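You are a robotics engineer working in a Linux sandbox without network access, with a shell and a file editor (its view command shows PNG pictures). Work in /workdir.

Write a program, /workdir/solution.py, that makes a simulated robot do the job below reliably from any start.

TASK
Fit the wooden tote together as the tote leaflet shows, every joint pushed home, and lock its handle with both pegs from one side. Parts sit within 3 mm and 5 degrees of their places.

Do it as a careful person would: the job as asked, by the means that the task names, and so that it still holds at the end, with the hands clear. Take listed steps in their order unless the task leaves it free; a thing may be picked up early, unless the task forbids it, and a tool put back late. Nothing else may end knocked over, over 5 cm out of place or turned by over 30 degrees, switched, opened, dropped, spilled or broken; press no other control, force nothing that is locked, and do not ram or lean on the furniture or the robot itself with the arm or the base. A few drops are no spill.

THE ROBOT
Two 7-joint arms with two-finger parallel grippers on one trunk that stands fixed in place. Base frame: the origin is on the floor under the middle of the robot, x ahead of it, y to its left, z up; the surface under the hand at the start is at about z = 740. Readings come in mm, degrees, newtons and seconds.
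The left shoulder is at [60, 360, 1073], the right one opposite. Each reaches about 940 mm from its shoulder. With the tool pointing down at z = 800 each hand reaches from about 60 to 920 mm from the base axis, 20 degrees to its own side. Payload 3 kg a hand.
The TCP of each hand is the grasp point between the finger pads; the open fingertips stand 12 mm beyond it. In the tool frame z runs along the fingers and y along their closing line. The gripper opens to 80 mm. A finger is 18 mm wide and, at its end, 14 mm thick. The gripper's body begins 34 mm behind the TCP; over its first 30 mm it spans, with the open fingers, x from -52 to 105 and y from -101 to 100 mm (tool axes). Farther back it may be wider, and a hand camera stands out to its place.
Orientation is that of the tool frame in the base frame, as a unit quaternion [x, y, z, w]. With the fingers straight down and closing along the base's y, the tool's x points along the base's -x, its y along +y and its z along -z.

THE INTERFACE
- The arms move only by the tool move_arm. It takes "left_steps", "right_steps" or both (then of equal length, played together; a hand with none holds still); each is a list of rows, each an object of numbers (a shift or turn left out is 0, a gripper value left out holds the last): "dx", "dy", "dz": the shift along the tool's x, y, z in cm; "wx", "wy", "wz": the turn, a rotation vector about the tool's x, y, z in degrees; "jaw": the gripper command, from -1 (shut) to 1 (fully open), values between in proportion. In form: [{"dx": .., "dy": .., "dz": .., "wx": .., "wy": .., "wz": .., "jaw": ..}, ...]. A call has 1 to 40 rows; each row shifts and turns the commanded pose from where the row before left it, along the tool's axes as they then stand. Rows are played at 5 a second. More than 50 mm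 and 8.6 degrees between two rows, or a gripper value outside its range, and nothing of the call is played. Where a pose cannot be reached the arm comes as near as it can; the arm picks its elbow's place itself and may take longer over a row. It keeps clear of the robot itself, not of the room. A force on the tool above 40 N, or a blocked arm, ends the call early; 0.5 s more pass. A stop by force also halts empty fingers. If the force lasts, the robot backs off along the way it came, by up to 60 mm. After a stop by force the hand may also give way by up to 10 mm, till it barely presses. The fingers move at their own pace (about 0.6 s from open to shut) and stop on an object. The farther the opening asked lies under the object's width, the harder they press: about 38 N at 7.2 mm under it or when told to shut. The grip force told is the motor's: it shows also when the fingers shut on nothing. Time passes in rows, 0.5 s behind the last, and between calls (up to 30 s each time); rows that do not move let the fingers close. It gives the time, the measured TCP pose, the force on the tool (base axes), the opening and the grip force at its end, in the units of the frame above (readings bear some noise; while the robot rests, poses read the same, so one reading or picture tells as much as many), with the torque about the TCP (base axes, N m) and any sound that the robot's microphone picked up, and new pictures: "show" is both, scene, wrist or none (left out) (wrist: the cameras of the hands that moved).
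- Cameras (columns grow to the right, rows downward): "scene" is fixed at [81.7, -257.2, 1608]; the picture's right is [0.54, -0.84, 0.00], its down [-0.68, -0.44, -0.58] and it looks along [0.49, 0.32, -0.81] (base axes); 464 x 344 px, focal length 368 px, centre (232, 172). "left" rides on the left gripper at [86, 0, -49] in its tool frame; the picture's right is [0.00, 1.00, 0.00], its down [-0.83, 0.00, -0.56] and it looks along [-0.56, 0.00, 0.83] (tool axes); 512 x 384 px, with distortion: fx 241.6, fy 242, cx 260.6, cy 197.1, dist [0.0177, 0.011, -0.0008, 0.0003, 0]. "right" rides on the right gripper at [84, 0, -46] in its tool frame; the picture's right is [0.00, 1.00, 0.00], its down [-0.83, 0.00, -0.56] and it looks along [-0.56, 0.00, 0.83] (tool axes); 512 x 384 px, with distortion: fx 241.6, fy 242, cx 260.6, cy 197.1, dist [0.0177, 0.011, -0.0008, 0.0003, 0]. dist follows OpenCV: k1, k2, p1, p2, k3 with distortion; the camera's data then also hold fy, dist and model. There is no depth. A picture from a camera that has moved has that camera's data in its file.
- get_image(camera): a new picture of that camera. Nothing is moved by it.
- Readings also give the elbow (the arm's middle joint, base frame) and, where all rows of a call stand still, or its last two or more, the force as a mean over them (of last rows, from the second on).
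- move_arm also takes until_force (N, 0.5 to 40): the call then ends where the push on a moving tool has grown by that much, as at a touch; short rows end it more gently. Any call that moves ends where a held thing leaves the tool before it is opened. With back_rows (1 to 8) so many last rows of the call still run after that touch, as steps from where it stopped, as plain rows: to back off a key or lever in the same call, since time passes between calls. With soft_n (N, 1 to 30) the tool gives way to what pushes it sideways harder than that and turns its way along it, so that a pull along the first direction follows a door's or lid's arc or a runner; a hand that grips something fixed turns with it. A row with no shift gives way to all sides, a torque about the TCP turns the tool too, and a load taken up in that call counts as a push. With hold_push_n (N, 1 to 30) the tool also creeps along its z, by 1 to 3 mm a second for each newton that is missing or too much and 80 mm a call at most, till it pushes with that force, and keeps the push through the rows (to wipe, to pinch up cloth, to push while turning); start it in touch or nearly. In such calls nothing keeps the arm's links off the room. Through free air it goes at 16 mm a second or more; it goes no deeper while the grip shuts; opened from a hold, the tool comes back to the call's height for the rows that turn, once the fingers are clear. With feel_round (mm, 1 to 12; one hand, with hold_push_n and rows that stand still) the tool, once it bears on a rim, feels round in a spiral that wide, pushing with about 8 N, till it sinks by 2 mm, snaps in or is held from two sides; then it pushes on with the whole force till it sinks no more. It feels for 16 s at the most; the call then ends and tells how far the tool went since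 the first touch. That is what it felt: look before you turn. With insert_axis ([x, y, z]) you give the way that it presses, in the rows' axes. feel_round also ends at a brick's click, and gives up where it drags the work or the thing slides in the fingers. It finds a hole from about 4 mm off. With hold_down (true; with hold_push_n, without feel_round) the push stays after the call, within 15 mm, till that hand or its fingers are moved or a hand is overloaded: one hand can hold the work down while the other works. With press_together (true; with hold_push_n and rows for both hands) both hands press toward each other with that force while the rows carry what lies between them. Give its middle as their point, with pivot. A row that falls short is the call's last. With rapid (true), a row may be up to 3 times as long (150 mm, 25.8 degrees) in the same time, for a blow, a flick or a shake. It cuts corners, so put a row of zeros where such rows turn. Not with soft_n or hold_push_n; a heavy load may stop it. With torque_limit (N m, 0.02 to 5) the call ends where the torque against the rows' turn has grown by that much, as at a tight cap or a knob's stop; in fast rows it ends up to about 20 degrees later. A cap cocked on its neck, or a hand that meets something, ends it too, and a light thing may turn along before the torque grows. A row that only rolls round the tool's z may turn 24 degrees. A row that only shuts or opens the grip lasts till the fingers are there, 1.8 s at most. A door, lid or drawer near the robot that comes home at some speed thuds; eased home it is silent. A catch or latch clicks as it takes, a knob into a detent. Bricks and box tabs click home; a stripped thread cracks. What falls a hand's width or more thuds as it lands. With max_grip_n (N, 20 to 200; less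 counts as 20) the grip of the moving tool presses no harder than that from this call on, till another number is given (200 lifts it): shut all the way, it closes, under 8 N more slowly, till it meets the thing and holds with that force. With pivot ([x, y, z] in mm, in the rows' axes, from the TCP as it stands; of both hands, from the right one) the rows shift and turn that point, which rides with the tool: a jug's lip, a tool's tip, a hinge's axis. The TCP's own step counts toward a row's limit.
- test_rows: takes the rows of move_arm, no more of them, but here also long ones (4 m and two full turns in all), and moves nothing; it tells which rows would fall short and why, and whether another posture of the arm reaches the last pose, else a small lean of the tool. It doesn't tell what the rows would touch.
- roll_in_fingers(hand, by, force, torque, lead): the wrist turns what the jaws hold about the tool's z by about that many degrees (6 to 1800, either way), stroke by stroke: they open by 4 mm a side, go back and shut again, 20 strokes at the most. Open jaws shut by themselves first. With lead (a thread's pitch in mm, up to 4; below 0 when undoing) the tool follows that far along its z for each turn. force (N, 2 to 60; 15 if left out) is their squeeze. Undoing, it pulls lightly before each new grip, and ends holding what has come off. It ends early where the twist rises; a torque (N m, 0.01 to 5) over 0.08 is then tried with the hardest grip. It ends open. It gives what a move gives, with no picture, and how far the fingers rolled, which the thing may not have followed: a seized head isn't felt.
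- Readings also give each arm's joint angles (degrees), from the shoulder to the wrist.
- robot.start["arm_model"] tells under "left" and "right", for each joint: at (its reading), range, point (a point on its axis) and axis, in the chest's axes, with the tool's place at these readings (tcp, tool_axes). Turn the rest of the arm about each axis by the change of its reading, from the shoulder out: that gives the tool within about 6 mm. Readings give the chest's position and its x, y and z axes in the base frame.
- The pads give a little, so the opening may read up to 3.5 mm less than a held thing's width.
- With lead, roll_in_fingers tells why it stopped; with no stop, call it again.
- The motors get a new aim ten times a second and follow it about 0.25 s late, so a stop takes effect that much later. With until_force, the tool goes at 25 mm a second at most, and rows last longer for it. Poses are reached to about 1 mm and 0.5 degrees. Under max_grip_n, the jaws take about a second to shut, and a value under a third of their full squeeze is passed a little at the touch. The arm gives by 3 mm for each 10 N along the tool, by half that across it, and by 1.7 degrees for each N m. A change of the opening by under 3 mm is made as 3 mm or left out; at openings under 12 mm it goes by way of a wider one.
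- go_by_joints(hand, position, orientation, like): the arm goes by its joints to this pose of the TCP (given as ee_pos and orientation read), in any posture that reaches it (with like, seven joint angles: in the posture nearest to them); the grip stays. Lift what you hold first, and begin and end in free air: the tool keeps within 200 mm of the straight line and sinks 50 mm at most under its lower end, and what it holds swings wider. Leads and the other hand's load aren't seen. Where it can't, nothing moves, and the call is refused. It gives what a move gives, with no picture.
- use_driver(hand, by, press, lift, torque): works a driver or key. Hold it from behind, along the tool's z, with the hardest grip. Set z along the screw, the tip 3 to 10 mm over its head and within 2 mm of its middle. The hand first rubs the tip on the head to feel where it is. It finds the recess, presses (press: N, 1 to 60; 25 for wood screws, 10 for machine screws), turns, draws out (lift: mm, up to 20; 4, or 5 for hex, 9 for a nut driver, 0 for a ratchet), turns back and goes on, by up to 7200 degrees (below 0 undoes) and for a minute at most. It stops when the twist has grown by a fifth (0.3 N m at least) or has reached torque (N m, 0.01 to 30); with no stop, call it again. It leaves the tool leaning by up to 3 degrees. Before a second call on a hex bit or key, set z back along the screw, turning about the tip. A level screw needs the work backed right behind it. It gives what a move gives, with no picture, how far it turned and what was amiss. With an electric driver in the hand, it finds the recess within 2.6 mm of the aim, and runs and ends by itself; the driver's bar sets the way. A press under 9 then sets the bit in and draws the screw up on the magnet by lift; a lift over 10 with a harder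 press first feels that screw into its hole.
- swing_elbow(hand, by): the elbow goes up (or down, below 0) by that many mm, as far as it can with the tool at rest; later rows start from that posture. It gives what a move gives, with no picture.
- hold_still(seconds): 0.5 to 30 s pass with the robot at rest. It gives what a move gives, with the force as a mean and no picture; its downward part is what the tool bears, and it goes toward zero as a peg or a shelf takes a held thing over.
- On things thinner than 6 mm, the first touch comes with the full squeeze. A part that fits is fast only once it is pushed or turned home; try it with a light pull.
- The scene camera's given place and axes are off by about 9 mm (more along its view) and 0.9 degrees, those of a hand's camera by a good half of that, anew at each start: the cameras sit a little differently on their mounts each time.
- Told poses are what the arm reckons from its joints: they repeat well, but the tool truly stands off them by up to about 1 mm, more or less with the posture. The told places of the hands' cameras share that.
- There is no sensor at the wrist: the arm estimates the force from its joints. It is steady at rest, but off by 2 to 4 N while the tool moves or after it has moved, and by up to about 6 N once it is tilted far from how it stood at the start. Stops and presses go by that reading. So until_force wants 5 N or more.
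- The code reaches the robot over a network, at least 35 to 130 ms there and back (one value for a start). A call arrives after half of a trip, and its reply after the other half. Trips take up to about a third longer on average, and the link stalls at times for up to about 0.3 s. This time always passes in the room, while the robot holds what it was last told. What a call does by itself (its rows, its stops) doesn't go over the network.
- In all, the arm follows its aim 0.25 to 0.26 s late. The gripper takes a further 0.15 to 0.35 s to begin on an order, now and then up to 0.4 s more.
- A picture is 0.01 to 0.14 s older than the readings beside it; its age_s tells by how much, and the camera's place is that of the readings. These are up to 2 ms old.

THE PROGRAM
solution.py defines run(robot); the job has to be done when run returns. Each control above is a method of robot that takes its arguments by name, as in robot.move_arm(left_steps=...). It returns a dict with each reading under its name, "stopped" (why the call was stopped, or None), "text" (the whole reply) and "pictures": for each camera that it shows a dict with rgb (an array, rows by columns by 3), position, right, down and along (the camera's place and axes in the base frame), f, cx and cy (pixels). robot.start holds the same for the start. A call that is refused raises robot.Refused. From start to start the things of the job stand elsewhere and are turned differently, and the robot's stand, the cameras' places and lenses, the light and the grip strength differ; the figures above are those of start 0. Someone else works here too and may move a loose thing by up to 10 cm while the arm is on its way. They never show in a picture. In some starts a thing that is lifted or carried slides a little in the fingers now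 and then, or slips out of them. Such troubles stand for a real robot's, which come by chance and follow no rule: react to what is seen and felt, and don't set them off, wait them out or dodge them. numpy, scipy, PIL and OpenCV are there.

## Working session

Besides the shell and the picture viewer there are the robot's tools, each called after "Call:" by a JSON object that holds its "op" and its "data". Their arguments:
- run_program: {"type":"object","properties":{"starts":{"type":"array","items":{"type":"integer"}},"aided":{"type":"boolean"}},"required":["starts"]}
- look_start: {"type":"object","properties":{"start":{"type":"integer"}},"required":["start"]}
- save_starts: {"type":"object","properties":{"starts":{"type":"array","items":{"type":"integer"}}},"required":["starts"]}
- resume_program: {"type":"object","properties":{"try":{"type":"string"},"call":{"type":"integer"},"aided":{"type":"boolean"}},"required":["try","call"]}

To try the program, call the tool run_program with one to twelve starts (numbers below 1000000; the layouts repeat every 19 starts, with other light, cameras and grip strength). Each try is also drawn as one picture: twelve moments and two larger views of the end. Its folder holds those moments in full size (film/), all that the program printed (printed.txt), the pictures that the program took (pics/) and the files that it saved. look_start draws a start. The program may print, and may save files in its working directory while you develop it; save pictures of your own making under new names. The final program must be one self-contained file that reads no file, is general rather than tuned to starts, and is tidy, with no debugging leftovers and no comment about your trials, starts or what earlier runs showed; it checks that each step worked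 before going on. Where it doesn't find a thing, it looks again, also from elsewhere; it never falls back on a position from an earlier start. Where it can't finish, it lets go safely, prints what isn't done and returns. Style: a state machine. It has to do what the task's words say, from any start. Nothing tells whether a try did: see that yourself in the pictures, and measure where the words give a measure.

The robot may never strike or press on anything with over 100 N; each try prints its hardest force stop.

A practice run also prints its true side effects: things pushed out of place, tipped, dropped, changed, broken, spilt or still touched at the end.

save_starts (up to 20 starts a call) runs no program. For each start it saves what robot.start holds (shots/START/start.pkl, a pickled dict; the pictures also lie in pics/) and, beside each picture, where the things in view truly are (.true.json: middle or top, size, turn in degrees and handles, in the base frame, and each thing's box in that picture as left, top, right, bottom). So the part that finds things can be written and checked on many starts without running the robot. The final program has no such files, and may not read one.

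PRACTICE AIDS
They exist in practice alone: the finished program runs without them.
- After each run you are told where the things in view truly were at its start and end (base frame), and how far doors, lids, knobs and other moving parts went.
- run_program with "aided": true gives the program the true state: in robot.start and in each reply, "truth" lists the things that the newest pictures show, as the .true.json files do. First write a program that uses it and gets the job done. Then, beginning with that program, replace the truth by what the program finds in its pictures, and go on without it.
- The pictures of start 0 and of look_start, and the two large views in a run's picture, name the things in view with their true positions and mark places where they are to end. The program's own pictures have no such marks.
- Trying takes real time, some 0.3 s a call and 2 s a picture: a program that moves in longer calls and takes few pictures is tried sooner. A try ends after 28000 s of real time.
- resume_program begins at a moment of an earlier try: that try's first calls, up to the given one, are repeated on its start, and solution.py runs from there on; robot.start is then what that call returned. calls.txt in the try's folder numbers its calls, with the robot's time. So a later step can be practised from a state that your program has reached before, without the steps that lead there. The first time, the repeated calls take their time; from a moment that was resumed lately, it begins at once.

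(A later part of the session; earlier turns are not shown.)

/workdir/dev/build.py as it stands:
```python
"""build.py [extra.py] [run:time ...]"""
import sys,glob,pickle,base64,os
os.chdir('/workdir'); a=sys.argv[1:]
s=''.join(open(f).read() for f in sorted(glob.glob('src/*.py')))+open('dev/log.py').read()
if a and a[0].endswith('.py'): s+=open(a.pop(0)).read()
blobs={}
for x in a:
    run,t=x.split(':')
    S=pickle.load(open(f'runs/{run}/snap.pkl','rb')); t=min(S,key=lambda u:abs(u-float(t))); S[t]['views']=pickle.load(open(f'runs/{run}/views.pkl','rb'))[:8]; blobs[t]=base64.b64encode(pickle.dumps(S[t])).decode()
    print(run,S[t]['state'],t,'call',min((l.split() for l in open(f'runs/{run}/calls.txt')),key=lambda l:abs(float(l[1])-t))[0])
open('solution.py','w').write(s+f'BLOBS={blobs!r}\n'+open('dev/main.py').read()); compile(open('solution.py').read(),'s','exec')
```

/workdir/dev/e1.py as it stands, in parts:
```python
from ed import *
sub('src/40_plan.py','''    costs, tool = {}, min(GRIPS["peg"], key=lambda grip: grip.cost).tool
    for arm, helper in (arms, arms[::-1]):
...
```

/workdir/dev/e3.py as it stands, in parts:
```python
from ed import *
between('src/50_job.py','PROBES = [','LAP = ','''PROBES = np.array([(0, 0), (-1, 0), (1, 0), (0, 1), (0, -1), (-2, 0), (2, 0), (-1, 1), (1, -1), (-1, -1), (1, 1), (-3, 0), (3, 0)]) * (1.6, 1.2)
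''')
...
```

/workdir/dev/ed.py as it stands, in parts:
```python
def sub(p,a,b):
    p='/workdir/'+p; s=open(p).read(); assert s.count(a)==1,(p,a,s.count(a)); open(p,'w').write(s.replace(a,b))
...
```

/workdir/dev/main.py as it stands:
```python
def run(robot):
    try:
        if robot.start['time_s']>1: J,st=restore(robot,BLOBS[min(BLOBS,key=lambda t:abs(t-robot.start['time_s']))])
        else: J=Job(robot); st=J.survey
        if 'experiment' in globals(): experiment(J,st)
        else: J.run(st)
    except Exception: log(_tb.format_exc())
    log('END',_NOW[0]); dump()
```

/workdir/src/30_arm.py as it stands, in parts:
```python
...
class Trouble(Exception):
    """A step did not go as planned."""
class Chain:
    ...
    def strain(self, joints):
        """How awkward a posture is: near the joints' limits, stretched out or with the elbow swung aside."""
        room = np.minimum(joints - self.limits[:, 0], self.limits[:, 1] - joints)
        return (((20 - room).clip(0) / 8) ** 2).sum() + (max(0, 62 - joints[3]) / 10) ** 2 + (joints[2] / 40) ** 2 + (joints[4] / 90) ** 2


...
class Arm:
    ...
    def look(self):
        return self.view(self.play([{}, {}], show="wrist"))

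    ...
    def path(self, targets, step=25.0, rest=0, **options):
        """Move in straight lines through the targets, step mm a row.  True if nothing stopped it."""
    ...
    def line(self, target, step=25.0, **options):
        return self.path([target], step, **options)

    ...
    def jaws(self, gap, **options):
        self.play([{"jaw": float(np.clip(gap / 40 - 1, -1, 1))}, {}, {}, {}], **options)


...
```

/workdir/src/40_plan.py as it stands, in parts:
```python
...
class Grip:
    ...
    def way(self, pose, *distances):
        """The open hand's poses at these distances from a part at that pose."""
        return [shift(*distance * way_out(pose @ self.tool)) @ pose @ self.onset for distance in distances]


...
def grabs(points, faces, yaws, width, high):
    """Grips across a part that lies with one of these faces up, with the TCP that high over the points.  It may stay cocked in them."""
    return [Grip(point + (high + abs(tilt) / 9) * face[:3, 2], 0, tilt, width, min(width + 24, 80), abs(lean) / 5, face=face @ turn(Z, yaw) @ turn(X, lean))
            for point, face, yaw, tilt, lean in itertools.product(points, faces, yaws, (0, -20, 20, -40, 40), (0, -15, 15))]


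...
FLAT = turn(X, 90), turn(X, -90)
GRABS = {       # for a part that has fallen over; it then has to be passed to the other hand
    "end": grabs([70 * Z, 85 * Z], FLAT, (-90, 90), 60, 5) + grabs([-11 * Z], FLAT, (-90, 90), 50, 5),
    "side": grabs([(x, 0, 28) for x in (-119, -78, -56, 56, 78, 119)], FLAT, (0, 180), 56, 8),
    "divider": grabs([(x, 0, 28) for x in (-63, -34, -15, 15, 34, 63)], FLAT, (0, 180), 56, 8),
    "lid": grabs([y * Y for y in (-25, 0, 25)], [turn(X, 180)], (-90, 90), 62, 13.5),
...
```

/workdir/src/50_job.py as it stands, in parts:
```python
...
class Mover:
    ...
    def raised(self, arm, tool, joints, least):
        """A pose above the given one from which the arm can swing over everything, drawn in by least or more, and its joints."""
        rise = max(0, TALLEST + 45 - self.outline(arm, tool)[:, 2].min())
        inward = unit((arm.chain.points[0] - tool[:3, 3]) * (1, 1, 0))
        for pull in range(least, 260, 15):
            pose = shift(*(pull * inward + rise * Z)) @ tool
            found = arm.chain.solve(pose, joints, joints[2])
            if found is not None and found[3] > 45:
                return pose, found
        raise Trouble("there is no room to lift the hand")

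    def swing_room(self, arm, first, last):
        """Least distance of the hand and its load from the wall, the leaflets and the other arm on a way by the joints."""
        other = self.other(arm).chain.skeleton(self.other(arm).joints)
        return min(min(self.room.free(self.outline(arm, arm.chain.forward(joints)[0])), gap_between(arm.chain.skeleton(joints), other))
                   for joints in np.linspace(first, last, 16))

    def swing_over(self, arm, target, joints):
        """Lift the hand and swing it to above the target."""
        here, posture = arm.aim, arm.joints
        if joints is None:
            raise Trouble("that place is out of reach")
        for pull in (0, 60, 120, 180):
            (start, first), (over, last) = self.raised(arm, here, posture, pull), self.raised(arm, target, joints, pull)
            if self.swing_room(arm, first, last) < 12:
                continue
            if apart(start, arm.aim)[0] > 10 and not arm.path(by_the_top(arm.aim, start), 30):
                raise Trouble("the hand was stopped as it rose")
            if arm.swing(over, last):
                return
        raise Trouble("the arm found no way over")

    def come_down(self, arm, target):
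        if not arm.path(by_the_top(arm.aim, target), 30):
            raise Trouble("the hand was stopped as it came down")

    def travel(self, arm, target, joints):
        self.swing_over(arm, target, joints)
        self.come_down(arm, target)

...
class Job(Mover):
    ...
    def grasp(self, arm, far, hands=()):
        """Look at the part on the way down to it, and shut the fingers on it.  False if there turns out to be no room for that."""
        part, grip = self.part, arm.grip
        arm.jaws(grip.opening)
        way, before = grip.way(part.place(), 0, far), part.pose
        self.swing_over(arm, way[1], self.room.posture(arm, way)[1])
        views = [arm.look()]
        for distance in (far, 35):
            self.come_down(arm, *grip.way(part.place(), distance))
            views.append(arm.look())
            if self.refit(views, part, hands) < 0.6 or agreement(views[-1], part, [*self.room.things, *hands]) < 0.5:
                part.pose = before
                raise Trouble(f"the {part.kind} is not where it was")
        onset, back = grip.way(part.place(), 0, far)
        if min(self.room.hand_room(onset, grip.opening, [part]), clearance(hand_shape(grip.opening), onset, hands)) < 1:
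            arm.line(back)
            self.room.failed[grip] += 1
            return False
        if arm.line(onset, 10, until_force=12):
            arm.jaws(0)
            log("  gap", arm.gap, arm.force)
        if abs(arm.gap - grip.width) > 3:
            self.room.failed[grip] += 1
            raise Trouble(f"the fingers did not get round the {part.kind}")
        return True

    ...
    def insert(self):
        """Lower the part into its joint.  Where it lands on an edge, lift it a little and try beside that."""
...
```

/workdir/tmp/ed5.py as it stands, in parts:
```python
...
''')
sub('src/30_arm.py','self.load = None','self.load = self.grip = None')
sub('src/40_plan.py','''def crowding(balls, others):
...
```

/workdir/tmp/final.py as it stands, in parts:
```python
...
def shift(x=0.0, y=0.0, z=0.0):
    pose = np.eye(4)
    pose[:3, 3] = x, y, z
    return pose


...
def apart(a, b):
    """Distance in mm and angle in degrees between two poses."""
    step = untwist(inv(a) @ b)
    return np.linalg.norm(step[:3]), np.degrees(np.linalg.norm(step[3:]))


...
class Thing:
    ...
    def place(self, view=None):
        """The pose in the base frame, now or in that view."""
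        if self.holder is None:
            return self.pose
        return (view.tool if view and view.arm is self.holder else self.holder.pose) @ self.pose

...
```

```bash
cd /workdir && cp -r src tmp/src_bak10 && cat dev/ed.py && python - <<'E'
import sys; sys.path.insert(0,'dev')
from ed import *
sub('src/30_arm.py','''        """How awkward a posture is: near the joints' limits, stretched out or with the elbow swung aside."""
        room = np.minimum(joints - self.limits[:, 0], self.limits[:, 1] - joints)
        return (((20 - room).clip(0) / 8) ** 2).sum() + (max(0, 62 - joints[3]) / 10) ** 2 + (joints[2] / 40) ** 2 + (joints[4] / 90) ** 2
''','''        """How awkward a posture is: near the joints' limits, stretched out, with the elbow swung aside or the wrist bent back."""
        room = np.minimum(joints - self.limits[:, 0], self.limits[:, 1] - joints)
        bends = max(0, 62 - joints[3]) / 10, joints[2] / 40, joints[4] / 90, max(0, 14 - joints[5]) / 8
        return (np.r_[(20 - room).clip(0) / 8, bends] ** 2).sum()
''')
sub('src/50_job.py','''        for distance in (far, 35):
            self.come_down(arm, *grip.way(part.place(), distance))
            views.append(arm.look())
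''','''        for distance, approach in ((far, self.come_down), (35, self.close_in)):
            approach(arm, *grip.way(part.place(), distance))
            views.append(arm.look())
''')
sub('src/50_job.py','''        if arm.line(onset, 10, until_force=12):
            arm.jaws(0)
''','''        if arm.line(onset, 10, until_force=12) or apart(arm.pose, onset)[0] < 5 and arm.line(shift(z=2) @ arm.aim):
            arm.jaws(0)
''')
sub('src/50_job.py','''    def travel(self, arm, target, joints):''','''    def close_in(self, arm, target):
        if not arm.line(target, 20):
            raise Trouble("the hand was stopped as it closed in")

    def travel(self, arm, target, joints):''')
sub('src/40_plan.py','''(-90, 90), 60, 5) + grabs([-11 * Z], FLAT, (-90, 90), 50, 5)''','''(-90, 90), 60, 6) + grabs([-11 * Z], FLAT, (-90, 90), 50, 6)''')
sub('src/40_plan.py','''(-119, -78, -56, 56, 78, 119)], FLAT, (0, 180), 56, 8)''','''(-119, -78, -56, 56, 78, 119)], FLAT, (0, 180), 56, 9)''')
sub('src/40_plan.py','''(-63, -34, -15, 15, 34, 63)], FLAT, (0, 180), 56, 8)''','''(-63, -34, -15, 15, 34, 63)], FLAT, (0, 180), 56, 9)''')
E
grep -n "gap \|Trouble\|choose" runs/056*/log.txt | cut -c1-200 | head -30
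```

```text
def sub(p,a,b):
    p='/workdir/'+p; s=open(p).read(); assert s.count(a)==1,(p,a,s.count(a)); open(p,'w').write(s.replace(a,b))
def between(p,a,b,new):
    p='/workdir/'+p; s=open(p).read(); i=s.index(a); j=s.index(b,i) if b else len(s); open(p,'w').write(s[:i]+new+s[j:])
15:== choose t=392.6 real=313
16:choose relay divider left 5.9 (array([-34.,   8.,  28.]), 0, 0, 0, 0) ((26, 0, 49), 0, 45, 0, 0) [ 583.88   30.33 1045.08] yaw -21.57 tilt [41.7  38.54]
20:  gap 55.5 [ 0.6 -0.2 -0.8]
23:== choose t=424.9 real=341
24:choose relay divider left 5.0 (array([-34.,   8.,  28.]), 0, 0, 0, 0) ((26, 0, 49), 0, 45, 0, 0) [ 583.53   30.39 1044.99] yaw -21.49 tilt [41.59 38.64]
29:Trouble: there is no room to lift the hand
44:== choose t=467.4 real=383
45:choose relay divider left 5.0 (array([-34.,   8.,  28.]), 0, 0, 0, 0) ((26, 0, 49), 0, 45, 0, 0) [ 583.54   30.43 1045.07] yaw -21.50 tilt [41.64 38.59]
51:Trouble: the divider is not where it was
54:Trouble: there is no room to lift the hand
69:== choose t=544.6 real=459
84:== choose t=623.7 real=526
85:choose relay divider right 7.1 (array([-63.,   8.,  28.]), 0, 0, 0, 0) ((26, 0, 49), 0, 45, 0, 0) [ 517.48   -0.07 1055.67] yaw 119.01 tilt [40.72 39.69]
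89:  gap 55.5 [-0.1 -0.3  0.7]
91:== choose t=652.5 real=547
92:choose relay divider right 4.9 (array([-63.,   8.,  28.]), 0, 0, 0, 0) ((26, 0, 49), 0, 45, 0, 0) [ 517.46   -0.1  1056.01] yaw 119.03 tilt [41.05 39.37]
96:Trouble: the divider is not where it was
111:== choose t=715.9 real=622
112:choose relay divider right 5.0 (array([-63.,   8.,  28.]), 0, 0, 0, 0) ((26, 0, 49), 0, 45, 0, 0) [ 517.14    1.52 1051.79] yaw 118.45 tilt [35.26 44.22]
116:Trouble: the divider is not where it was
131:== choose t=779.5 real=699
146:== choose t=855.7 real=749
147:choose relay divider right 7.2 (array([-63.,   8.,  28.]), 0, 0, 0, 0) ((26, 0, 49), 0, 45, 0, 0) [ 517.48   -0.07 1055.67] yaw 119.01 tilt [40.72 39.69]
152:Trouble: the fingers did not get round the divider
166:== choose t=953.6 real=806
167:choose relay divider right 7.0 (array([15.,  8., 28.]), 0, 0, 0, 0) ((-26, 0, 49), 180, 45, 0, 0) [ 576.48  -33.29 1037.8 ] yaw -161.75 tilt [-42.37  37.69]
171:  gap 55.5 [-0.4 -0.1  0.4]
173:== choose t=981.6 real=826
174:choose relay divider right 4.7 (array([15.,  8., 28.]), 0, 0, 0, 0) ((-26, 0, 49), 180, 45, 0, 0) [ 576.5   -33.25 1037.58] yaw -161.74 tilt [-42.24  37.82]
179:Trouble: the divider is not where it was
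```

```bash
cd /workdir && python - <<'E'
import sys; sys.path.insert(0,'dev')
from ed import *
sub('src/50_job.py','''                return pose, found
        raise Trouble("there is no room to lift the hand")
''','''                return pose, found
        return None, None
''')
sub('src/50_job.py','''            if self.swing_room(arm, first, last) < 12:
                continue''','''            if start is None or over is None or self.swing_room(arm, first, last) < 12:
                continue''')
E
python dev/build.py 055_start122:322.0
```

```text
055_start122 search 322.0 call 206
```

Call:
{"op": "resume_program", "data": {"try": "runs/055_start122", "call": 206, "aided": true}}

```text
start 122: the program ran to its end; ended at 909 s after 377 calls; force stops 0; side effects: none; picture: runs/057_start122/film.png
truly, at the start (base frame, mm): tote floor middle [600.0, 164.0, 749.0], turned 47.0 degrees; tote end middle [646.0, 514.0, 819.0], turned -19.0 degrees; tote side middle [696.0, -153.0, 788.0], turned -91.0 degrees; tote divider middle [612.0, 416.0, 788.0], turned -19.0 degrees; locking peg middle [519.0, -82.0, 760.0], turned 72.0 degrees; tote end middle [629.0, 465.0, 819.0], turned -19.0 degrees; tote side middle [748.0, -154.0, 788.0], turned -91.0 degrees; tote divider middle [595.0, 369.0, 788.0], turned -19.0 degrees; locking peg middle [504.0, -128.0, 760.0], turned 72.0 degrees; tote lid middle [805.0, 346.0, 756.0], turned -5.0 degrees; tote handle middle [818.0, -38.0, 755.0], turned -89.0 degrees; long board stand middle [620.0, 441.0, 758.0], turned -109.0 degrees; short board stand middle [722.0, -153.0, 758.0], turned -1.0 degrees; peg rest middle [514.0, -106.0, 750.0], turned -108.0 degrees; wing nut middle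 [609.0, -430.0, 752.0], turned 110.0 degrees; round spacer middle [682.0, -435.0, 750.0], turned 90.0 degrees
truly, at the end (base frame, mm): tote floor middle [602.0, 164.0, 749.0], turned 47.0 degrees; tote end middle [671.0, 237.0, 817.0], turned 137.0 degrees; tote side middle [638.0, 130.0, 786.0], turned -133.0 degrees; tote divider middle [575.0, 136.0, 786.0], turned 137.0 degrees; locking peg middle [529.0, 95.0, 877.0], turned 47.0 degrees; tote end middle [533.0, 91.0, 817.0], turned -43.0 degrees; tote side middle [566.0, 198.0, 786.0], turned -133.0 degrees; tote divider middle [627.0, 192.0, 786.0], turned 137.0 degrees; locking peg middle [666.0, 241.0, 878.0], turned 46.0 degrees; tote lid middle [601.0, 165.0, 824.0], turned -133.0 degrees; tote handle middle [602.0, 163.0, 878.0], turned -133.0 degrees
```

```bash
cd /workdir && grep -n "gap \|Trouble\|choose\|REFUSED\|in hand\|hunt" runs/057*/log.txt | cut -c1-220 | head -30; cat dev/x_drop.py
```

```text
7:  hunt divider 24 8 m 0.35/369 [-26.9   2.8  -6.5  -2.5   5.1   5. ] [613.36 417.02 750.01] yaw -14.32 tilt [-7.73 -3.98] true-est [-22.5 -49.   10.3]
9:  hunt divider 24 14 m 0.83/413 [ 68.1  -2.3  29.9 -85.3  18.9  -0.5] [682.65 399.15 770.54] yaw -27.95 tilt [-18.44 -54.14] true-est [-0.2 -0.1  1.1]
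15:== choose t=387.5 real=61
16:choose relay divider left 6.4 (array([34., -9., 28.]), 0, 0, 0, 0) ((-26, 0, 49), 180, 45, 0, 0) [ 482.52   38.53 1044.74] yaw -166.55 tilt [-41.71 -38.53]
20:  gap 55.5 [-0.3 -1.4  0.3]
21:  in hand 19 m 0.93/119 [-0.8  0.2 -0.2 -0.   0.   0.4] 55.5
23:== choose t=421.4 real=83
24:choose relay divider left 5.4 (array([34., -9., 28.]), 0, 0, 0, 0) ((-26, 0, 49), 180, 45, 0, 0) [ 482.15   38.36 1044.51] yaw -166.38 tilt [-41.74 -38.49]
28:  gap 11.8 [ 0.6 -0.9 -0.3]
29:  in hand 23 m 1.00/49 [-1.  -0.1 -0.1 -0.   0.   0. ] 11.8
30:== choose t=451.4 real=109
31:choose divider right 2.2 ((-26, 0, 49), 180, 45, 0, 0) 10
34:  in hand 24 m 1.00/49 [-0.6 -0.1 -0.7 -0.  -0.2  0. ] 11.8
36:  in hand 25 m 0.98/49 [-0.9 -0.1  0.1 -0.   0.1  0.1] 11.8
39:  in hand 26 m 0.98/49 [-1.  -0.1  0.5 -0.   0.2  0.1] 11.8
53:== choose t=480.4 real=135
54:choose divider left 7.5 ((-30, 0, 49), 180, 40, 0, 0) 14
58:  gap 11.8 [ 1.4  0.  -1.9]
59:  in hand 31 m 0.96/50 [ 0.6 -0.1  1.8 -0.  -0.1  0.1] 11.8
63:  in hand 32 m 1.00/51 [-0.5  0.   0.7 -0.   1.3  0.1] 11.8
65:  in hand 33 m 0.98/51 [-0.8  0.1  1.  -0.   1.6  0.1] 11.8
79:== choose t=532.2 real=173
80:choose lid left 0.0 ((0, 0, 22), 135, 0, 0, 0) 0
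84:  gap 20.9 [-0.5 -0.3 -0.1]
85:  in hand 38 m 0.76/165 [ 0.5 -0.   0.8 -0.  -0.   0. ] 20.9
88:  in hand 39 m 0.76/165 [ 0.8  0.3  0.6  0.2 -0.2  0.2] 20.7
90:  in hand 40 m 0.73/165 [ 0.8  0.3  0.6  0.2 -0.3  0.3] 20.7
93:  in hand 41 m 0.75/165 [ 0.9  0.3  0.6  0.1 -0.3  0.2] 20.7
107:== choose t=579.5 real=209
108:choose handle right 3.4 ((0, 0, 7), 180, 20, -6, -10) 0
DROPS={}; PATIENCE=4
_bring=Job.bring
def bring(self):
    k=self.part.kind
    if DROPS.get(k,1)>0:
        DROPS[k]=DROPS.get(k,1)-1
        rng=np.random.default_rng(int(abs(self.arm.pose[0,3])*100)); f=rng.uniform(0.15,0.75); arm=self.arm
        self.park(self.other(arm)); T=self.overlook(); P=shift(*(f*(T-arm.aim)[:3,3]*(1,1,0)))@arm.aim@turn(Z,rng.uniform(-20,20))
        P=shift(z=TALLEST+45-self.outline(arm,P)[:,2].min())@P
        self.go(arm,P); log('DROP',k,show(arm.pose)); arm.jaws(arm.grip.width+14); arm.jaws(0); self.troubles=0
        raise Trouble('dropped on purpose')
    return _bring(self)
Job.bring=bring
```

```bash
cd /workdir && python dev/build.py dev/x_drop.py
```

```text
(no output)
```

Call:
{"op": "run_program", "data": {"starts": [132,133,134,135], "aided": true}}

```text
start 132: the program ran to its end; ended at 481 s after 239 calls; force stops 2, the hardest at 52 N; side effects: tote end2 is still touched; picture: runs/058_start132/film.png
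truly, at the start (base frame, mm): tote floor middle [546.0, 217.0, 749.0], turned -164.0 degrees; tote end middle [604.0, 528.0, 819.0], turned 2.0 degrees; tote side middle [654.0, -130.0, 788.0], turned -89.0 degrees; tote divider middle [608.0, 424.0, 788.0], turned 2.0 degrees; locking peg middle [543.0, -86.0, 760.0], turned 86.0 degrees; tote end middle [606.0, 476.0, 819.0], turned 2.0 degrees; tote side middle [706.0, -129.0, 788.0], turned -89.0 degrees; tote divider middle [610.0, 374.0, 788.0], turned 2.0 degrees; locking peg middle [540.0, -134.0, 760.0], turned 86.0 degrees; tote lid middle [779.0, 329.0, 756.0], turned 1.0 degrees; tote handle middle [790.0, -4.0, 755.0], turned -96.0 degrees; wing nut middle [559.0, -380.0, 752.0], turned 110.0 degrees; round spacer middle [632.0, -385.0, 750.0], turned 90.0 degrees; peg rest middle [544.0, -110.0, 750.0], turned -94.0 degrees; short board stand middle [680.0, -129.0, 758.0], turned 1.0 degrees; round spacer middle [702.0, -385.0, 750.0], turned 90.0 degrees
truly, at the end (base frame, mm): tote floor middle [546.0, 219.0, 749.0], turned -163.0 degrees; tote end middle [617.0, 351.0, 791.0], turned -44.0 degrees; tote side middle [654.0, -130.0, 788.0], turned -89.0 degrees; tote divider middle [599.0, 465.0, 788.0], turned 3.0 degrees; locking peg middle [543.0, -86.0, 760.0], turned 86.0 degrees; tote end middle [36.0, 363.0, 1309.0], turned 90.0 degrees; tote side middle [706.0, -129.0, 788.0], turned -89.0 degrees; tote divider middle [602.0, 419.0, 789.0], turned 3.0 degrees; locking peg middle [540.0, -134.0, 760.0], turned 86.0 degrees; tote lid middle [779.0, 329.0, 756.0], turned 1.0 degrees; tote handle middle [790.0, -4.0, 755.0], turned -96.0 degrees; wing nut middle [559.0, -455.0, 752.0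], turned 110.0 degrees; wing nut middle [559.0, -380.0, 752.0], turned 110.0 degrees
Trouble: dropped on purpose.
Trouble: the end did not go in.
Trouble: the tote is not where it was.
Trouble: the arm found no way over.
Trouble: the arm found no way over.
Trouble: the arm found no way over.
Not fitted: end, end, side, side, divider, divider, lid, handle, peg, peg.

start 133: the program ran to its end; ended at 2161 s after 1097 calls; force stops 0; side effects: tote side1 was dropped, not set down; tote lid was dropped, not set down; tote end2 was dropped, not set down; tote divider2 was dropped, not set down; tote handle was dropped, not set down; picture: runs/058_start133/film.png
truly, at the start (base frame, mm): tote floor middle [545.0, 139.0, 749.0], turned -162.0 degrees; tote end middle [640.0, 558.0, 819.0], turned -26.0 degrees; tote side middle [651.0, -138.0, 788.0], turned -87.0 degrees; tote divider middle [594.0, 465.0, 788.0], turned -26.0 degrees; locking peg middle [466.0, -100.0, 760.0], turned 88.0 degrees; tote end middle [617.0, 511.0, 819.0], turned -26.0 degrees; tote side middle [703.0, -136.0, 788.0], turned -87.0 degrees; tote divider middle [572.0, 420.0, 788.0], turned -26.0 degrees; locking peg middle [465.0, -149.0, 760.0], turned 88.0 degrees; tote lid middle [759.0, 242.0, 756.0], turned 6.0 degrees; tote handle middle [776.0, -18.0, 755.0], turned 90.0 degrees; wing nut middle [559.0, -380.0, 752.0], turned 110.0 degrees; peg rest middle [469.0, -125.0, 750.0], turned -92.0 degrees; round spacer middle [632.0, -385.0, 750.0], turned 90.0 degrees; long board stand middle [606.0, 489.0, 758.0], turned -116.0 degrees; wing nut middle [559.0, -455.0, 752.0], turned 110.0 degrees
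truly, at the end (base frame, mm): tote floor middle [547.0, 137.0, 749.0], turned -161.0 degrees; tote end middle [642.0, 169.0, 817.0], turned 109.0 degrees; tote side middle [563.0, 89.0, 786.0], turned -161.0 degrees; tote divider middle [583.0, 149.0, 786.0], turned -71.0 degrees; locking peg middle [450.0, 110.0, 877.0], turned 19.0 degrees; tote end middle [452.0, 104.0, 817.0], turned -71.0 degrees; tote side middle [531.0, 184.0, 786.0], turned -161.0 degrees; tote divider middle [511.0, 124.0, 786.0], turned 109.0 degrees; locking peg middle [640.0, 175.0, 877.0], turned -161.0 degrees; tote lid middle [548.0, 136.0, 824.0], turned -161.0 degrees; tote handle middle [547.0, 137.0, 878.0], turned -161.0 degrees
Trouble: dropped on purpose.
Trouble: dropped on purpose.
Trouble: dropped on purpose.
Trouble: dropped on purpose.
Trouble: dropped on purpose.
Trouble: the handle is not where it was.
Trouble: the handle slipped out of the fingers.
Trouble: dropped on purpose.

start 134: the program ran to its end; ended at 1448 s after 790 calls; force stops 1, the hardest at 40 N; side effects: none; picture: runs/058_start134/film.png
truly, at the start (base frame, mm): tote floor middle [518.0, 208.0, 749.0], turned 64.0 degrees; tote end middle [528.0, 658.0, 819.0], turned 6.0 degrees; tote side middle [645.0, -42.0, 788.0], turned -88.0 degrees; tote divider middle [538.0, 554.0, 788.0], turned 6.0 degrees; locking peg middle [478.0, 4.0, 760.0], turned 88.0 degrees; tote end middle [533.0, 606.0, 819.0], turned 6.0 degrees; tote side middle [697.0, -40.0, 788.0], turned -88.0 degrees; tote divider middle [543.0, 504.0, 788.0], turned 6.0 degrees; locking peg middle [476.0, -45.0, 760.0], turned 88.0 degrees; tote lid middle [749.0, 299.0, 756.0], turned -45.0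 degrees; tote handle middle [800.0, -78.0, 755.0], turned 84.0 degrees; wing nut middle [559.0, -280.0, 752.0], turned 110.0 degrees; wing nut middle [559.0, -355.0, 752.0], turned 110.0 degrees; round spacer middle [632.0, -285.0, 750.0], turned 90.0 degrees; round spacer middle [632.0, -355.0, 750.0], turned 90.0 degrees; long board stand middle [535.0, 581.0, 758.0], turned -84.0 degrees
truly, at the end (base frame, mm): tote floor middle [520.0, 234.0, 749.0], turned 66.0 degrees; tote end middle [560.0, 326.0, 817.0], turned 157.0 degrees; tote side middle [582.0, 49.0, 746.0], turned -102.0 degrees; tote divider middle [538.0, 554.0, 788.0], turned 6.0 degrees; locking peg middle [478.0, 4.0, 760.0], turned 88.0 degrees; tote end middle [480.0, 143.0, 817.0], turned -23.0 degrees; tote side middle [566.0, 215.0, 786.0], turned -113.0 degrees; tote divider middle [543.0, 504.0, 788.0], turned 5.0 degrees; locking peg middle [476.0, -45.0, 760.0], turned 88.0 degrees; tote lid middle [749.0, 299.0, 756.0], turned -45.0 degrees; tote handle middle [800.0, -78.0, 755.0], turned 84.0 degrees
Trouble: dropped on purpose.
Trouble: dropped on purpose.
Trouble: the fingers did not get round the side.
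Trouble: the fingers did not get round the side.
Trouble: there is no way to bring the side.
Not fitted: side, divider, divider, lid, handle, peg, peg.

start 135: the program ran to its end; ended at 1425 s after 656 calls; force stops 0; side effects: tote divider1 was dropped, not set down; tote side1 was dropped, not set down; tote end2 was dropped, not set down; picture: runs/058_start135/film.png
truly, at the start (base frame, mm): tote floor middle [440.0, 216.0, 749.0], turned 27.0 degrees; tote end middle [607.0, 651.0, 819.0], turned -21.0 degrees; tote side middle [644.0, -5.0, 788.0], turned -88.0 degrees; tote divider middle [570.0, 554.0, 788.0], turned -21.0 degrees; locking peg middle [496.0, 10.0, 760.0], turned 74.0 degrees; tote end middle [589.0, 603.0, 819.0], turned -21.0 degrees; tote side middle [696.0, -4.0, 788.0], turned -88.0 degrees; tote divider middle [552.0, 508.0, 788.0], turned -21.0 degrees; locking peg middle [482.0, -37.0, 760.0], turned 74.0 degrees; tote lid middle [736.0, 364.0, 756.0], turned -28.0 degrees; tote handle middle [761.0, 24.0, 755.0], turned -93.0 degrees; wing nut middle [559.0, -280.0, 752.0], turned 110.0 degrees; round spacer middle [632.0, -285.0, 750.0], turned 90.0 degrees; wing nut middle [559.0, -355.0, 752.0], turned 110.0 degrees; peg rest middle [492.0, -15.0, 750.0], turned -106.0 degrees; round spacer middle [632.0, -355.0, 750.0], turned 90.0 degrees
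truly, at the end (base frame, mm): tote floor middle [439.0, 216.0, 749.0], turned 27.0 degrees; tote end middle [528.0, 263.0, 817.0], turned 117.0 degrees; tote side middle [463.0, 172.0, 786.0], turned 27.0 degrees; tote divider middle [458.0, -350.0, 746.0], turned 38.0 degrees; locking peg middle [496.0, 10.0, 760.0], turned 74.0 degrees; tote end middle [351.0, 171.0, 817.0], turned -63.0 degrees; tote side middle [417.0, 261.0, 786.0], turned -153.0 degrees; tote divider middle [566.0, 501.0, 794.0], turned -23.0 degrees; locking peg middle [482.0, -37.0, 760.0], turned 74.0 degrees; tote lid middle [736.0, 364.0, 756.0], turned -28.0 degrees; tote handle middle [761.0, 24.0, 755.0], turned -93.0 degrees
Trouble: dropped on purpose.
Trouble: the end is not found.
Trouble: dropped on purpose.
Trouble: dropped on purpose.
Trouble: the divider slipped out of the fingers.
Trouble: the arm found no way over.
Trouble: the divider slipped out of the fingers.
Not fitted: divider, divider, lid, handle, peg, peg.
```

```bash
cd /workdir; grep -v "^    \|tote m\|  find " runs/058_start132/log.txt | cut -c1-230 | head -70
```

```text
== survey t=0.0 real=0
survey [np.float64(0.94), np.float64(0.88), np.float64(0.92), np.float64(0.86), np.float64(0.87), np.float64(0.94)] [array([-0.3 , -2.22,  7.39]), array([-2.36,  3.05, -2.25])]
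== arrange t=29.3 real=45
rehearsal {'end': 0.0, 'side': 1.5, 'divider': 7.0, 'lid': 0.0, 'handle': 3.2, 'peg': 10.4}
== choose t=29.3 real=404
choose end left 0.0 ((0, 0, 113), 90, 0, 0, 0) 0
== fetch t=29.3 real=405
  see end 9 m 0.85/593 [-0.6  0.4 -0.2  0.1  0.1  0.1] true-est [-0.1 -0.2  0. ]
  see end 10 m 0.83/746 [0. 0. 0. 0. 0. 0.] true-est [-0.1 -0.3  0.4]
  gap 59.9 [ 0.2 -1.5 -0.9]
  in hand 11 m 0.88/270 [-0.6  0.1 -1.1  0.1  0.1  0.3] 59.9
  stand m 0.89/147 [-0.5 -0.1 -0.1  0.   0.   0. ]
== bring t=78.8 real=435
DROP end [ 619.   419.  1074.1] yaw -82.87 tilt [ 0.1  -0.24]
Trouble: dropped on purpose
== recover t=87.7 real=445
LOST end [ 619.   419.  1074.1] yaw -82.87 tilt [ 0.18 -0.31] from [604.11 528.33 759.59] yaw 2.23 tilt [0.03 0.  ]
== search t=95.4 real=450
  see end 17 m 0.35/470 [ 0. -0. -0.  0. -0.  0.] true-est [  2.3 -48.    3.1]
  hunt end 24 12 m 0.38/471 [  5.6  -1.9  -5.1 -12.1  -8.4  -7.9] [609.4  522.64 751.77] yaw -1.07 tilt [  9.12 -11.43] true-est [  5.6 -58.7  10.2]
  lump [660. 330. 795.]
  hunt end 24 18 m 0.93/937 [  60.5 -175.6   22.1  116.4  -11.5  -47.9] [656.92 354.18 817.81] yaw -34.13 tilt [-15.1   52.04] true-est [ 0.6 -0.1 -0.6]
  see end 17 m 0.89/797 [ 0.   0.4 -0.4  0.   0.1 -0.1] true-est [-0.6 -0.6  0.3]
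  see side 17 m 0.92/1256 [ 0.1 -0.4 -0.1 -0.4 -0.1  0.1] true-est [0.7 0.2 0. ]
  see side 17 m 0.93/1323 [ 0.  -0.3  0.  -0.3  0.   0. ] true-est [0.7 0.5 0. ]
  see divider 17 m 0.80/227 [ 0.  -2.   1.6 -3.7 -1.1 -3.2] true-est [ 0.1  1.8 -1.5]
  see divider 17 m 0.93/399 [ 0.1  0.5  0.   0.5 -0.3 -0. ] true-est [-0.4 -0.5 -0. ]
  see lid 17 m 0.83/902 [ 0. -0.  0. -0. -0.  0.] true-est [-0.6  0.4 -0.9]
  see handle 17 m 0.95/1242 [-0.  0.  0. -0.  0. -0.] true-est [ 1.   0.7 -0. ]
  see peg 17 m 0.83/407 [ 0.2 -0.   0.1 -0.  -1.5  0.5] true-est [ 2.3  0.2 -1.2]
  see peg 17 m 0.86/420 [ 0.5  0.6 -0.3 -0.  -1.9  0.6] true-est [ 1.4 -1.3 -1. ]
== arrange t=169.5 real=542
rehearsal {'end': 100.0, 'side': 1.6, 'divider': 6.9, 'lid': 0.1, 'handle': 3.2, 'peg': 10.2}
== choose t=169.5 real=585
choose end left 0.0 ((0, 0, 113), -90, 0, 0, 0) 0
== fetch t=169.5 real=586
  see end 22 m 0.92/663 [ 0. -0.  0. -0.  0.  0.] true-est [-0.4  0.3  0.5]
  see end 23 m 0.91/990 [ 0.  0.  0.  0. -0. -0.] true-est [-0.5  0.2  0. ]
  gap 59.9 [-0.1 -1.5  1.3]
  in hand 24 m 0.78/318 [ 0.9  0.4 25.2 -0.2 -0.  -0.1] 59.6
  stand m 0.87/212 [-0.6 -0.3  0.2 -0.1 -0.  -0. ]
== bring t=214.5 real=613
== align t=219.8 real=619
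  in hand 25 m 0.90/320 [ 1.   0.4 26.6 -0.3 -0.3  0. ] 59.6
  in hand 26 m 0.92/318 [ 1.  -0.5 24.7  2.5 -0.2  0.1] 59.6
  askew [-2.17 -5.61 16.6  -3.74 -1.1  -0.91]
  in hand 27 m 0.93/319 [ 1.1 -0.6 24.8  2.6  0.3  0. ] 59.8
  askew [-3.35 -4.36 18.21 -2.92 -1.82 -0.91]
== insert t=232.2 real=637
  in hand 28 m 0.51/309 [ 2.2 -1.7 25.1  4.7  1.7 -2.1] 60.8
  in hand 29 m 0.42/267 [ 1.5 -1.3 23.5  5.2  1.8 -8. ] 61.6
  in hand 30 m 0.42/268 [ 1.  -0.9 22.7  1.9  1.3 -6.8] 61.4
  in hand 31 m 0.67/301 [ 5.2 -0.4 20.2  2.1 10.5  0.7] 59.9
  in hand 32 m 0.92/299 [ 5.7 -0.1 17.   1.2 14.9 -0.2] 59.9
  in hand 33 m 0.92/296 [ 6.8 -0.  15.7  0.4 20.4 -0. ] 59.9
  in hand 34 m 0.89/286 [ 7.6  0.1 13.4  0.  26.1  0.1] 59.9
  in hand 35 m 0.90/283 [ 8.   0.2 11.1 -0.1 31.8  0.1] 59.9
  in hand 36 m 0.86/266 [ 8.1  0.1  8.9 -0.  37.2  0.1] 59.9
  in hand 37 m 0.74/227 [ 8.2  0.2  7.3 -0.  43.   0.1] 59.9
  in hand 38 m 0.70/225 [ 8.6  0.1  6.6  0.  48.1  0.1] 59.9
  in hand 39 m 0.86/214 [ 6.7  0.2  4.5 -0.  51.1  0. ] 59.9
  in hand 40 m 0.85/216 [ 5.5  0.1  3.4 -0.  53.6  0. ] 59.9
  in hand 41 m 0.87/202 [ 3.3  0.1  2.4 -0.1 57.9 -0.1] 59.9
Trouble: the end did not go in
== recover t=299.9 real=749
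== search t=312.5 real=771
  in hand 42 m 0.82/206 [ 3.4  0.1  2.3 -0.  57.7  0. ] 59.9
  in hand 43 m 0.81/206 [ 3.5  0.1  2.3 -0.  57.7 -0. ] 59.9
  in hand 44 m 0.85/206 [ 3.5  0.1  2.4 -0.  57.8  0. ] 59.9
  see end 47 m 0.41/407 [-15.4 -10.8  -4.2  -2.9  -6.    4.4] true-est [10.3 21.4 -7.5]
```

View /workdir/runs/058_start132/film.png

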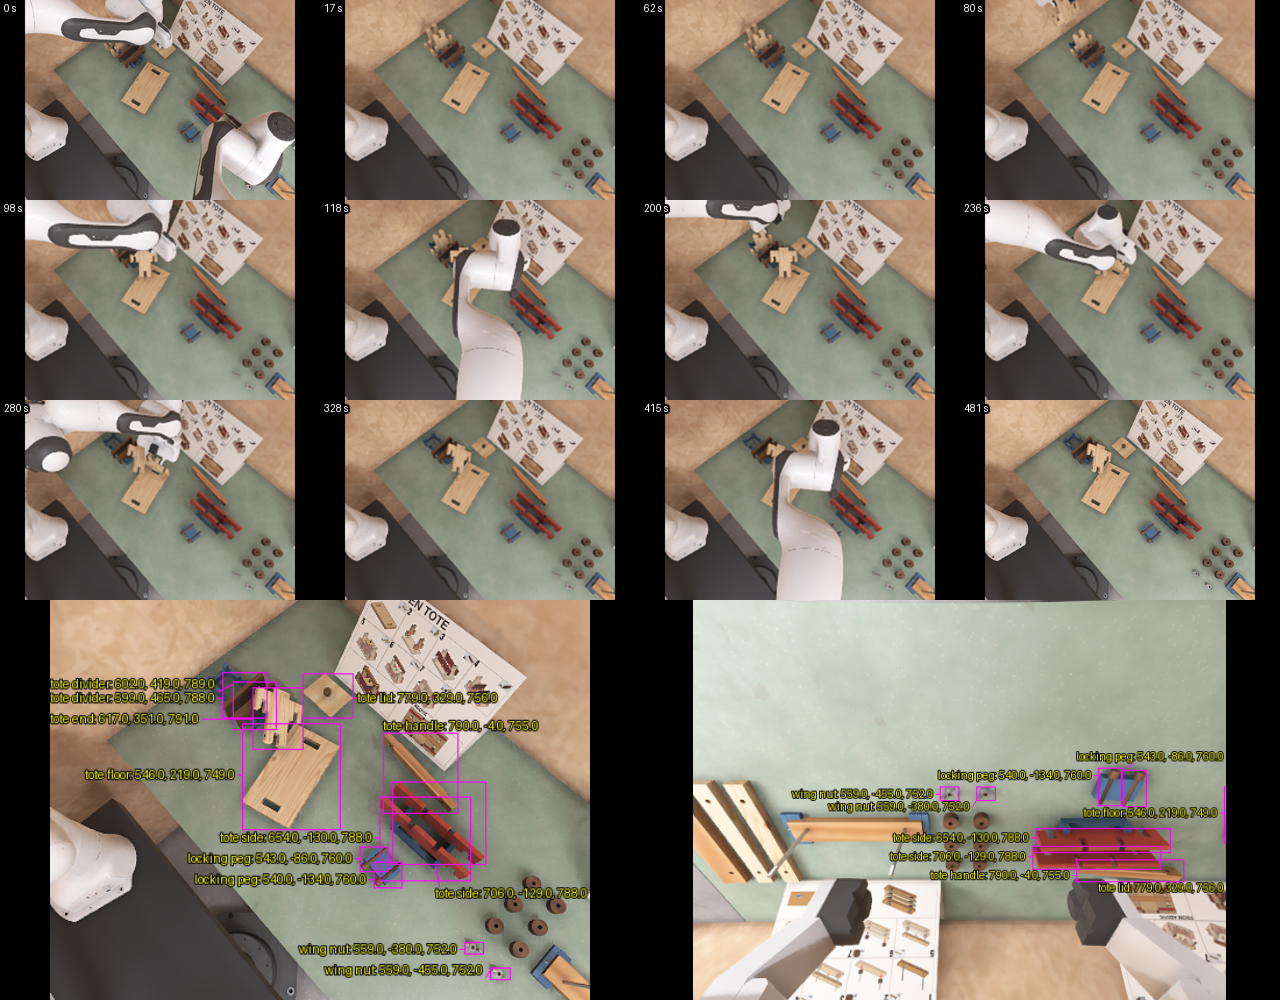

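```bash
cd /workdir && grep -v "^    \|tote m\|  find \|  see " runs/058_start134/log.txt | cut -c1-200 | awk '/DROP side/{f=1} f' | head -70; echo ------; grep -v "^    [^R]\|tote m\|  find \|  see " runs/058_start135/log.txt | cut -c1-260 | awk '/DROP div/{f=1} f' | head -70
```

```text
DROP side [552.4  91.4 987.9] yaw -74.88 tilt [-0.1  -1.08]
Trouble: dropped on purpose
== recover t=343.9 real=795
LOST side [552.9  90.9 987.7] yaw -74.88 tilt [-0.1  -1.08] from [645.75 -41.26 760.34] yaw 92.24 tilt [ 0.24 -0.97]
== search t=351.5 real=800
  hunt side 24 41 m 0.39/1553 [ 16.  -26.2   3.5 -17.   -0.    5.7] [670.9  -23.46 761.82] yaw 98.06 tilt [ -1.57 -15.77] true-est [ 34.8 -15.2  -0.7]
  lump [615.  90. 780.]
  hunt side 24 47 m 0.91/1092 [ 119.4   61.2   37.     2.9 -140.   105.3] [585.72  85.54 777.28] yaw -83.95 tilt [  5.45 -57.04] true-est [ 0.4  0.5 -1.3]
== choose t=431.3 real=886
choose relay side left 6.2 (array([ 78.  , -11.22,  28.  ]), 0, 20, 0, 0) ((0, 0, 42), 0, 0, 0, 0) [ 578.44    6.89 1001.11] yaw 146.07 tilt [ 35.1 -26.6]
== fetch t=431.3 real=889
  gap 0.0 [-0.7 -2.2  6.8]
Trouble: the fingers did not get round the side
== recover t=458.2 real=907
== search t=467.2 real=914
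  hunt side 24 53 m 0.33/1689 [-0.3  6.9  1.2  4.7  0.8 -2.3] [589.7   85.32 768.58] yaw -84.33 tilt [  9.89 -56.25] true-est [27.6  3.5 -0.8]
  lump [645.  90. 775.]
  hunt side 24 59 m 0.84/1075 [-0.6 -1.3 27.  -5.4  0.1 -0.8] [616.27  89.19 771.92] yaw -84.45 tilt [ 10.71 -56.28] true-est [ 0.9  0.2 -1.6]
== choose t=543.5 real=1001
choose relay side left 9.8 (array([-56.  , -11.22,  28.  ]), 0, 20, 0, 0) ((16, 0, 42), 180, 0, 0, 0) [ 449.58  -13.04 1026.31] yaw -112.93 tilt [  8.67 -43.02]
== fetch t=543.5 real=1004
  gap 0.0 [-0.8 -0.2  0.4]
Trouble: the fingers did not get round the side
== recover t=570.0 real=1021
== search t=579.5 real=1027
  hunt side 24 65 m 0.26/1817 [18.5  0.2  1.5  5.8 -2.   6.7] [619.35  67.77 774.79] yaw -85.39 tilt [  4.71 -56.65] true-est [-56.   18.7 -32.3]
  lump [585.  90. 770.]
  hunt side 24 71 m 0.89/990 [ -34.5   18.1  -57.3  -26.2  -12.3 -173.1] [562.41  95.55 746.92] yaw 77.70 tilt [-0.04 57.3 ] true-est [ 1.2 -0.6 -0.8]
== choose t=653.7 real=1106
== drag t=653.7 real=1107
drag side left [ -0. -25.   0.]
  bears 3.8 [-3.4  2.2  8.7] 0.2
  dragged [-1.5  3.9  6.9]
== search t=685.6 real=1132
  hunt side 1 81 m 0.85/1073 [-0.4 -0.5 -0.  -0.5  0.  -0. ] [564.11  71.69 747.01] yaw 77.49 tilt [-0.05 57.3 ] true-est [ 0.6  0.4 -1.1]
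== choose t=740.9 real=1180
== drag t=740.9 real=1181
drag side right [-20.   -34.64   0.  ]
  bears 3.8 [-3.6 -1.3  7.4] 1.9
  dragged [2.  2.3 7.1]
== search t=766.8 real=1198
  hunt side 1 91 m 0.94/1113 [ 0.6 -0.8 -0.3 -0.2  0.  -0.1] [545.05  39.66 746.71] yaw 77.03 tilt [-0.06 57.3 ] true-est [ 0.7 -0.4 -0.8]
== choose t=822.5 real=1245
== drag t=822.5 real=1247
drag side left [12.5  21.65  0.  ]
  bears 3.8 [-1.8  1.9  7.1] 1.6
  dragged [-3.3 -2.9  5.9]
== search t=848.9 real=1269
  hunt side 1 101 m 0.88/1024 [ 0.4 -1.  -0.3 -0.2 -0.   0. ] [555.1   57.18 746.5 ] yaw 77.09 tilt [ 0.03 57.3 ] true-est [ 0.6  0.1 -0.6]
== choose t=900.1 real=1312
== drag t=900.1 real=1314
drag side right [-12.5  -21.65   0.  ]
  bears 5.3 [-4.1 -4.4  8.6] 1.5
  dragged [1.7 3.1 8.3]
== search t=922.1 real=1334
  hunt side 1 111 m 0.93/997 [ 0.4 -1.2 -0.5 -0.3 -0.  -0. ] [541.43  36.66 746.41] yaw 77.13 tilt [-0.02 57.3 ] true-est [ 1.3 -0.4 -0.5]
== choose t=979.1 real=1379
== drag t=979.1 real=1381
drag side left [12.5  21.65  0.  ]
  bears 5.3 [-4.7  2.5 10.6] 1.7
  dragged [-0.9 -2.   6.5]
== search t=1007.3 real=1401
  hunt side 1 121 m 0.85/1075 [-0.3 -0.1 -0.4 -0.1  0.1 -0. ] [554.44  56.59 747.23] yaw 77.41 tilt [-0.02 57.3 ] true-est [ 1.2  0.5 -1.2]
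== choose t=1060.7 real=1443
== drag t=1060.7 real=1444
drag side right [12.5  21.65  0.  ]
  bears 3.8 [-4.8 -4.4 11.4] 3.1
  dragged [-2.5 -1.6  7.5]
== search t=1086.6 real=1463
  hunt side 1 131 m 0.92/1079 [ 0.4 -0.7 -0.1 -0.2 -0.  -0.1] [567.56  78.37 746.7 ] yaw 77.47 tilt [-0.04 57.3 ] true-est [ 1.1 -0.3 -0.6]
------
DROP divider [531.6 325.3 994.1] yaw 146.14 tilt [32.65 -6.05]
Trouble: dropped on purpose
== recover t=1108.0 real=1228
LOST divider [531.2 324.9 994.1] yaw 146.07 tilt [32.22 -6.17] from [570.64 553.12 760.88] yaw -21.16 tilt [-0.26 -0.12]
== search t=1115.8 real=1234
  hunt divider 24 125 m 0.41/231 [15.8 -0.6  1.8  7.8  9.8  5.3] [578.71 545.34 760.96] yaw -14.77 tilt [-10.48   7.82] true-est [-30.6 -32.3  -0.2]
  lump [465. 465. 765.]
  hunt divider 24 131 m 0.89/507 [-62.1 -82.3 -13.9  74.6 -72.3 -50. ] [494.95 485.09 747.6 ] yaw -95.18 tilt [-0.38 57.29] true-est [-0.1  0.4 -1.3]
== choose t=1195.4 real=1325
choose relay divider left 7.5 (array([34.,  9., 28.]), 0, 0, 0, 0) ((-26, 0, 49), 180, 45, 0, 0) [ 522.93   10.81 1044.74] yaw 56.55 tilt [-41.71  38.53]
== fetch t=1195.4 real=1330
  gap 55.5 [1.  0.5 1. ]
Trouble: the divider slipped out of the fingers
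== recover t=1224.9 real=1351
LOST divider [463.3 454.5 794.9] yaw -95.43 tilt [-0.33 -0.15] from [494.34 485.13 746.98] yaw -95.09 tilt [-0.31 57.29]
== search t=1234.5 real=1356
  hunt divider 1 143 m 0.87/533 [ 0.4 -0.  -0.8  0.1 -0.1 -0.2] [495.02 483.22 746.9 ] yaw -93.83 tilt [-0.21 57.3 ] true-est [-1.1 -0.1 -0.9]
== choose t=1297.9 real=1402
choose relay divider left 7.2 (array([34.,  9., 28.]), 0, 0, 0, 0) ((-26, 0, 49), 180, 45, 0, 0) [ 522.93   10.81 1044.74] yaw 56.55 tilt [-41.71  38.53]
== fetch t=1297.9 real=1407
  gap 55.5 [1.1 1.5 0.8]
  in hand 149 m 0.85/72 [-0.   0.5 -0.9 -0.   0.8  0. ] 55.5
== choose t=1325.4 real=1426
choose relay divider left 5.1 (array([34.,  9., 28.]), 0, 0, 0, 0) ((-26, 0, 49), 180, 45, 0, 0) [ 523.26   10.96 1044.92] yaw 56.59 tilt [-41.32  38.92]
== pass_on t=1325.4 real=1428
  gap 11.8 [-2.8 -1.7  0.3]
  in hand 153 m 1.00/49 [ 0.4  0.1  0.1 -0.  -0.4  0.2] 11.7
== choose t=1361.7 real=1468
choose divider right 2.4 ((-26, 0, 49), 180, 45, 0, 0) 10
== bring t=1361.7 real=1469
    REFUSED it found no way there; nothing moved [  15.3   13.4    5.1  108.2   52.8   75.9 -177.6] [ 70.46  49.54  -0.01  57.41 -32.68 105.1  -46.59] [ 557.5  -24.4 1070.1] yaw 6.89 tilt [-23.81 -38.78] [394.42 222.26 993.76] yaw -62.33 tilt [40.85  0.11]
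    REFUSED it found no way there; nothing moved [  14.     4.1    4.5  120.3   53.5   75.7 -181. ] [ 70.78  34.82  -0.    81.87 -31.51  97.01 -41.06] [ 508.3  -58.3 1069.7] yaw 6.67 tilt [-23.79 -38.61] [364.53 170.23 993.76] yaw -62.33 tilt [40.85  0.11]
    REFUSED it found no way there; nothing moved [  12.9   -5.3    3.6  131.3   53.5   76.4 -183.6] [ 71.41  23.93  -0.    98.97 -30.9   91.98 -37.37] [ 457.5  -91.  1069.6] yaw 6.85 tilt [-23.86 -38.65] [334.65 118.2  993.76] yaw -62.33 tilt [40.85  0.11]
    REFUSED it found no way there; nothing moved [  11.7  -15.     2.1  141.3   52.4   78.1 -185.4] [ 72.29  14.36  -0.   113.05 -30.39  88.47 -34.45] [ 407.9 -125.1 1070.1] yaw 6.85 tilt [-23.86 -38.65] [304.77  66.18 993.76] yaw -62.33 tilt [40.85  0.11]
Trouble: the arm found no way over
== recover t=1367.0 real=1478
== search t=1385.5 real=1491
Trouble: the divider slipped out of the fingers
== recover t=1417.5 real=1512
LOST divider [ 561.1 -102.9 1041.3] yaw 144.87 tilt [ 8.13 -0.06] from [494.19 483.33 747.1 ] yaw -93.78 tilt [-0.32 57.29]
== finish t=1425.0 real=1517
END 1425.0
```

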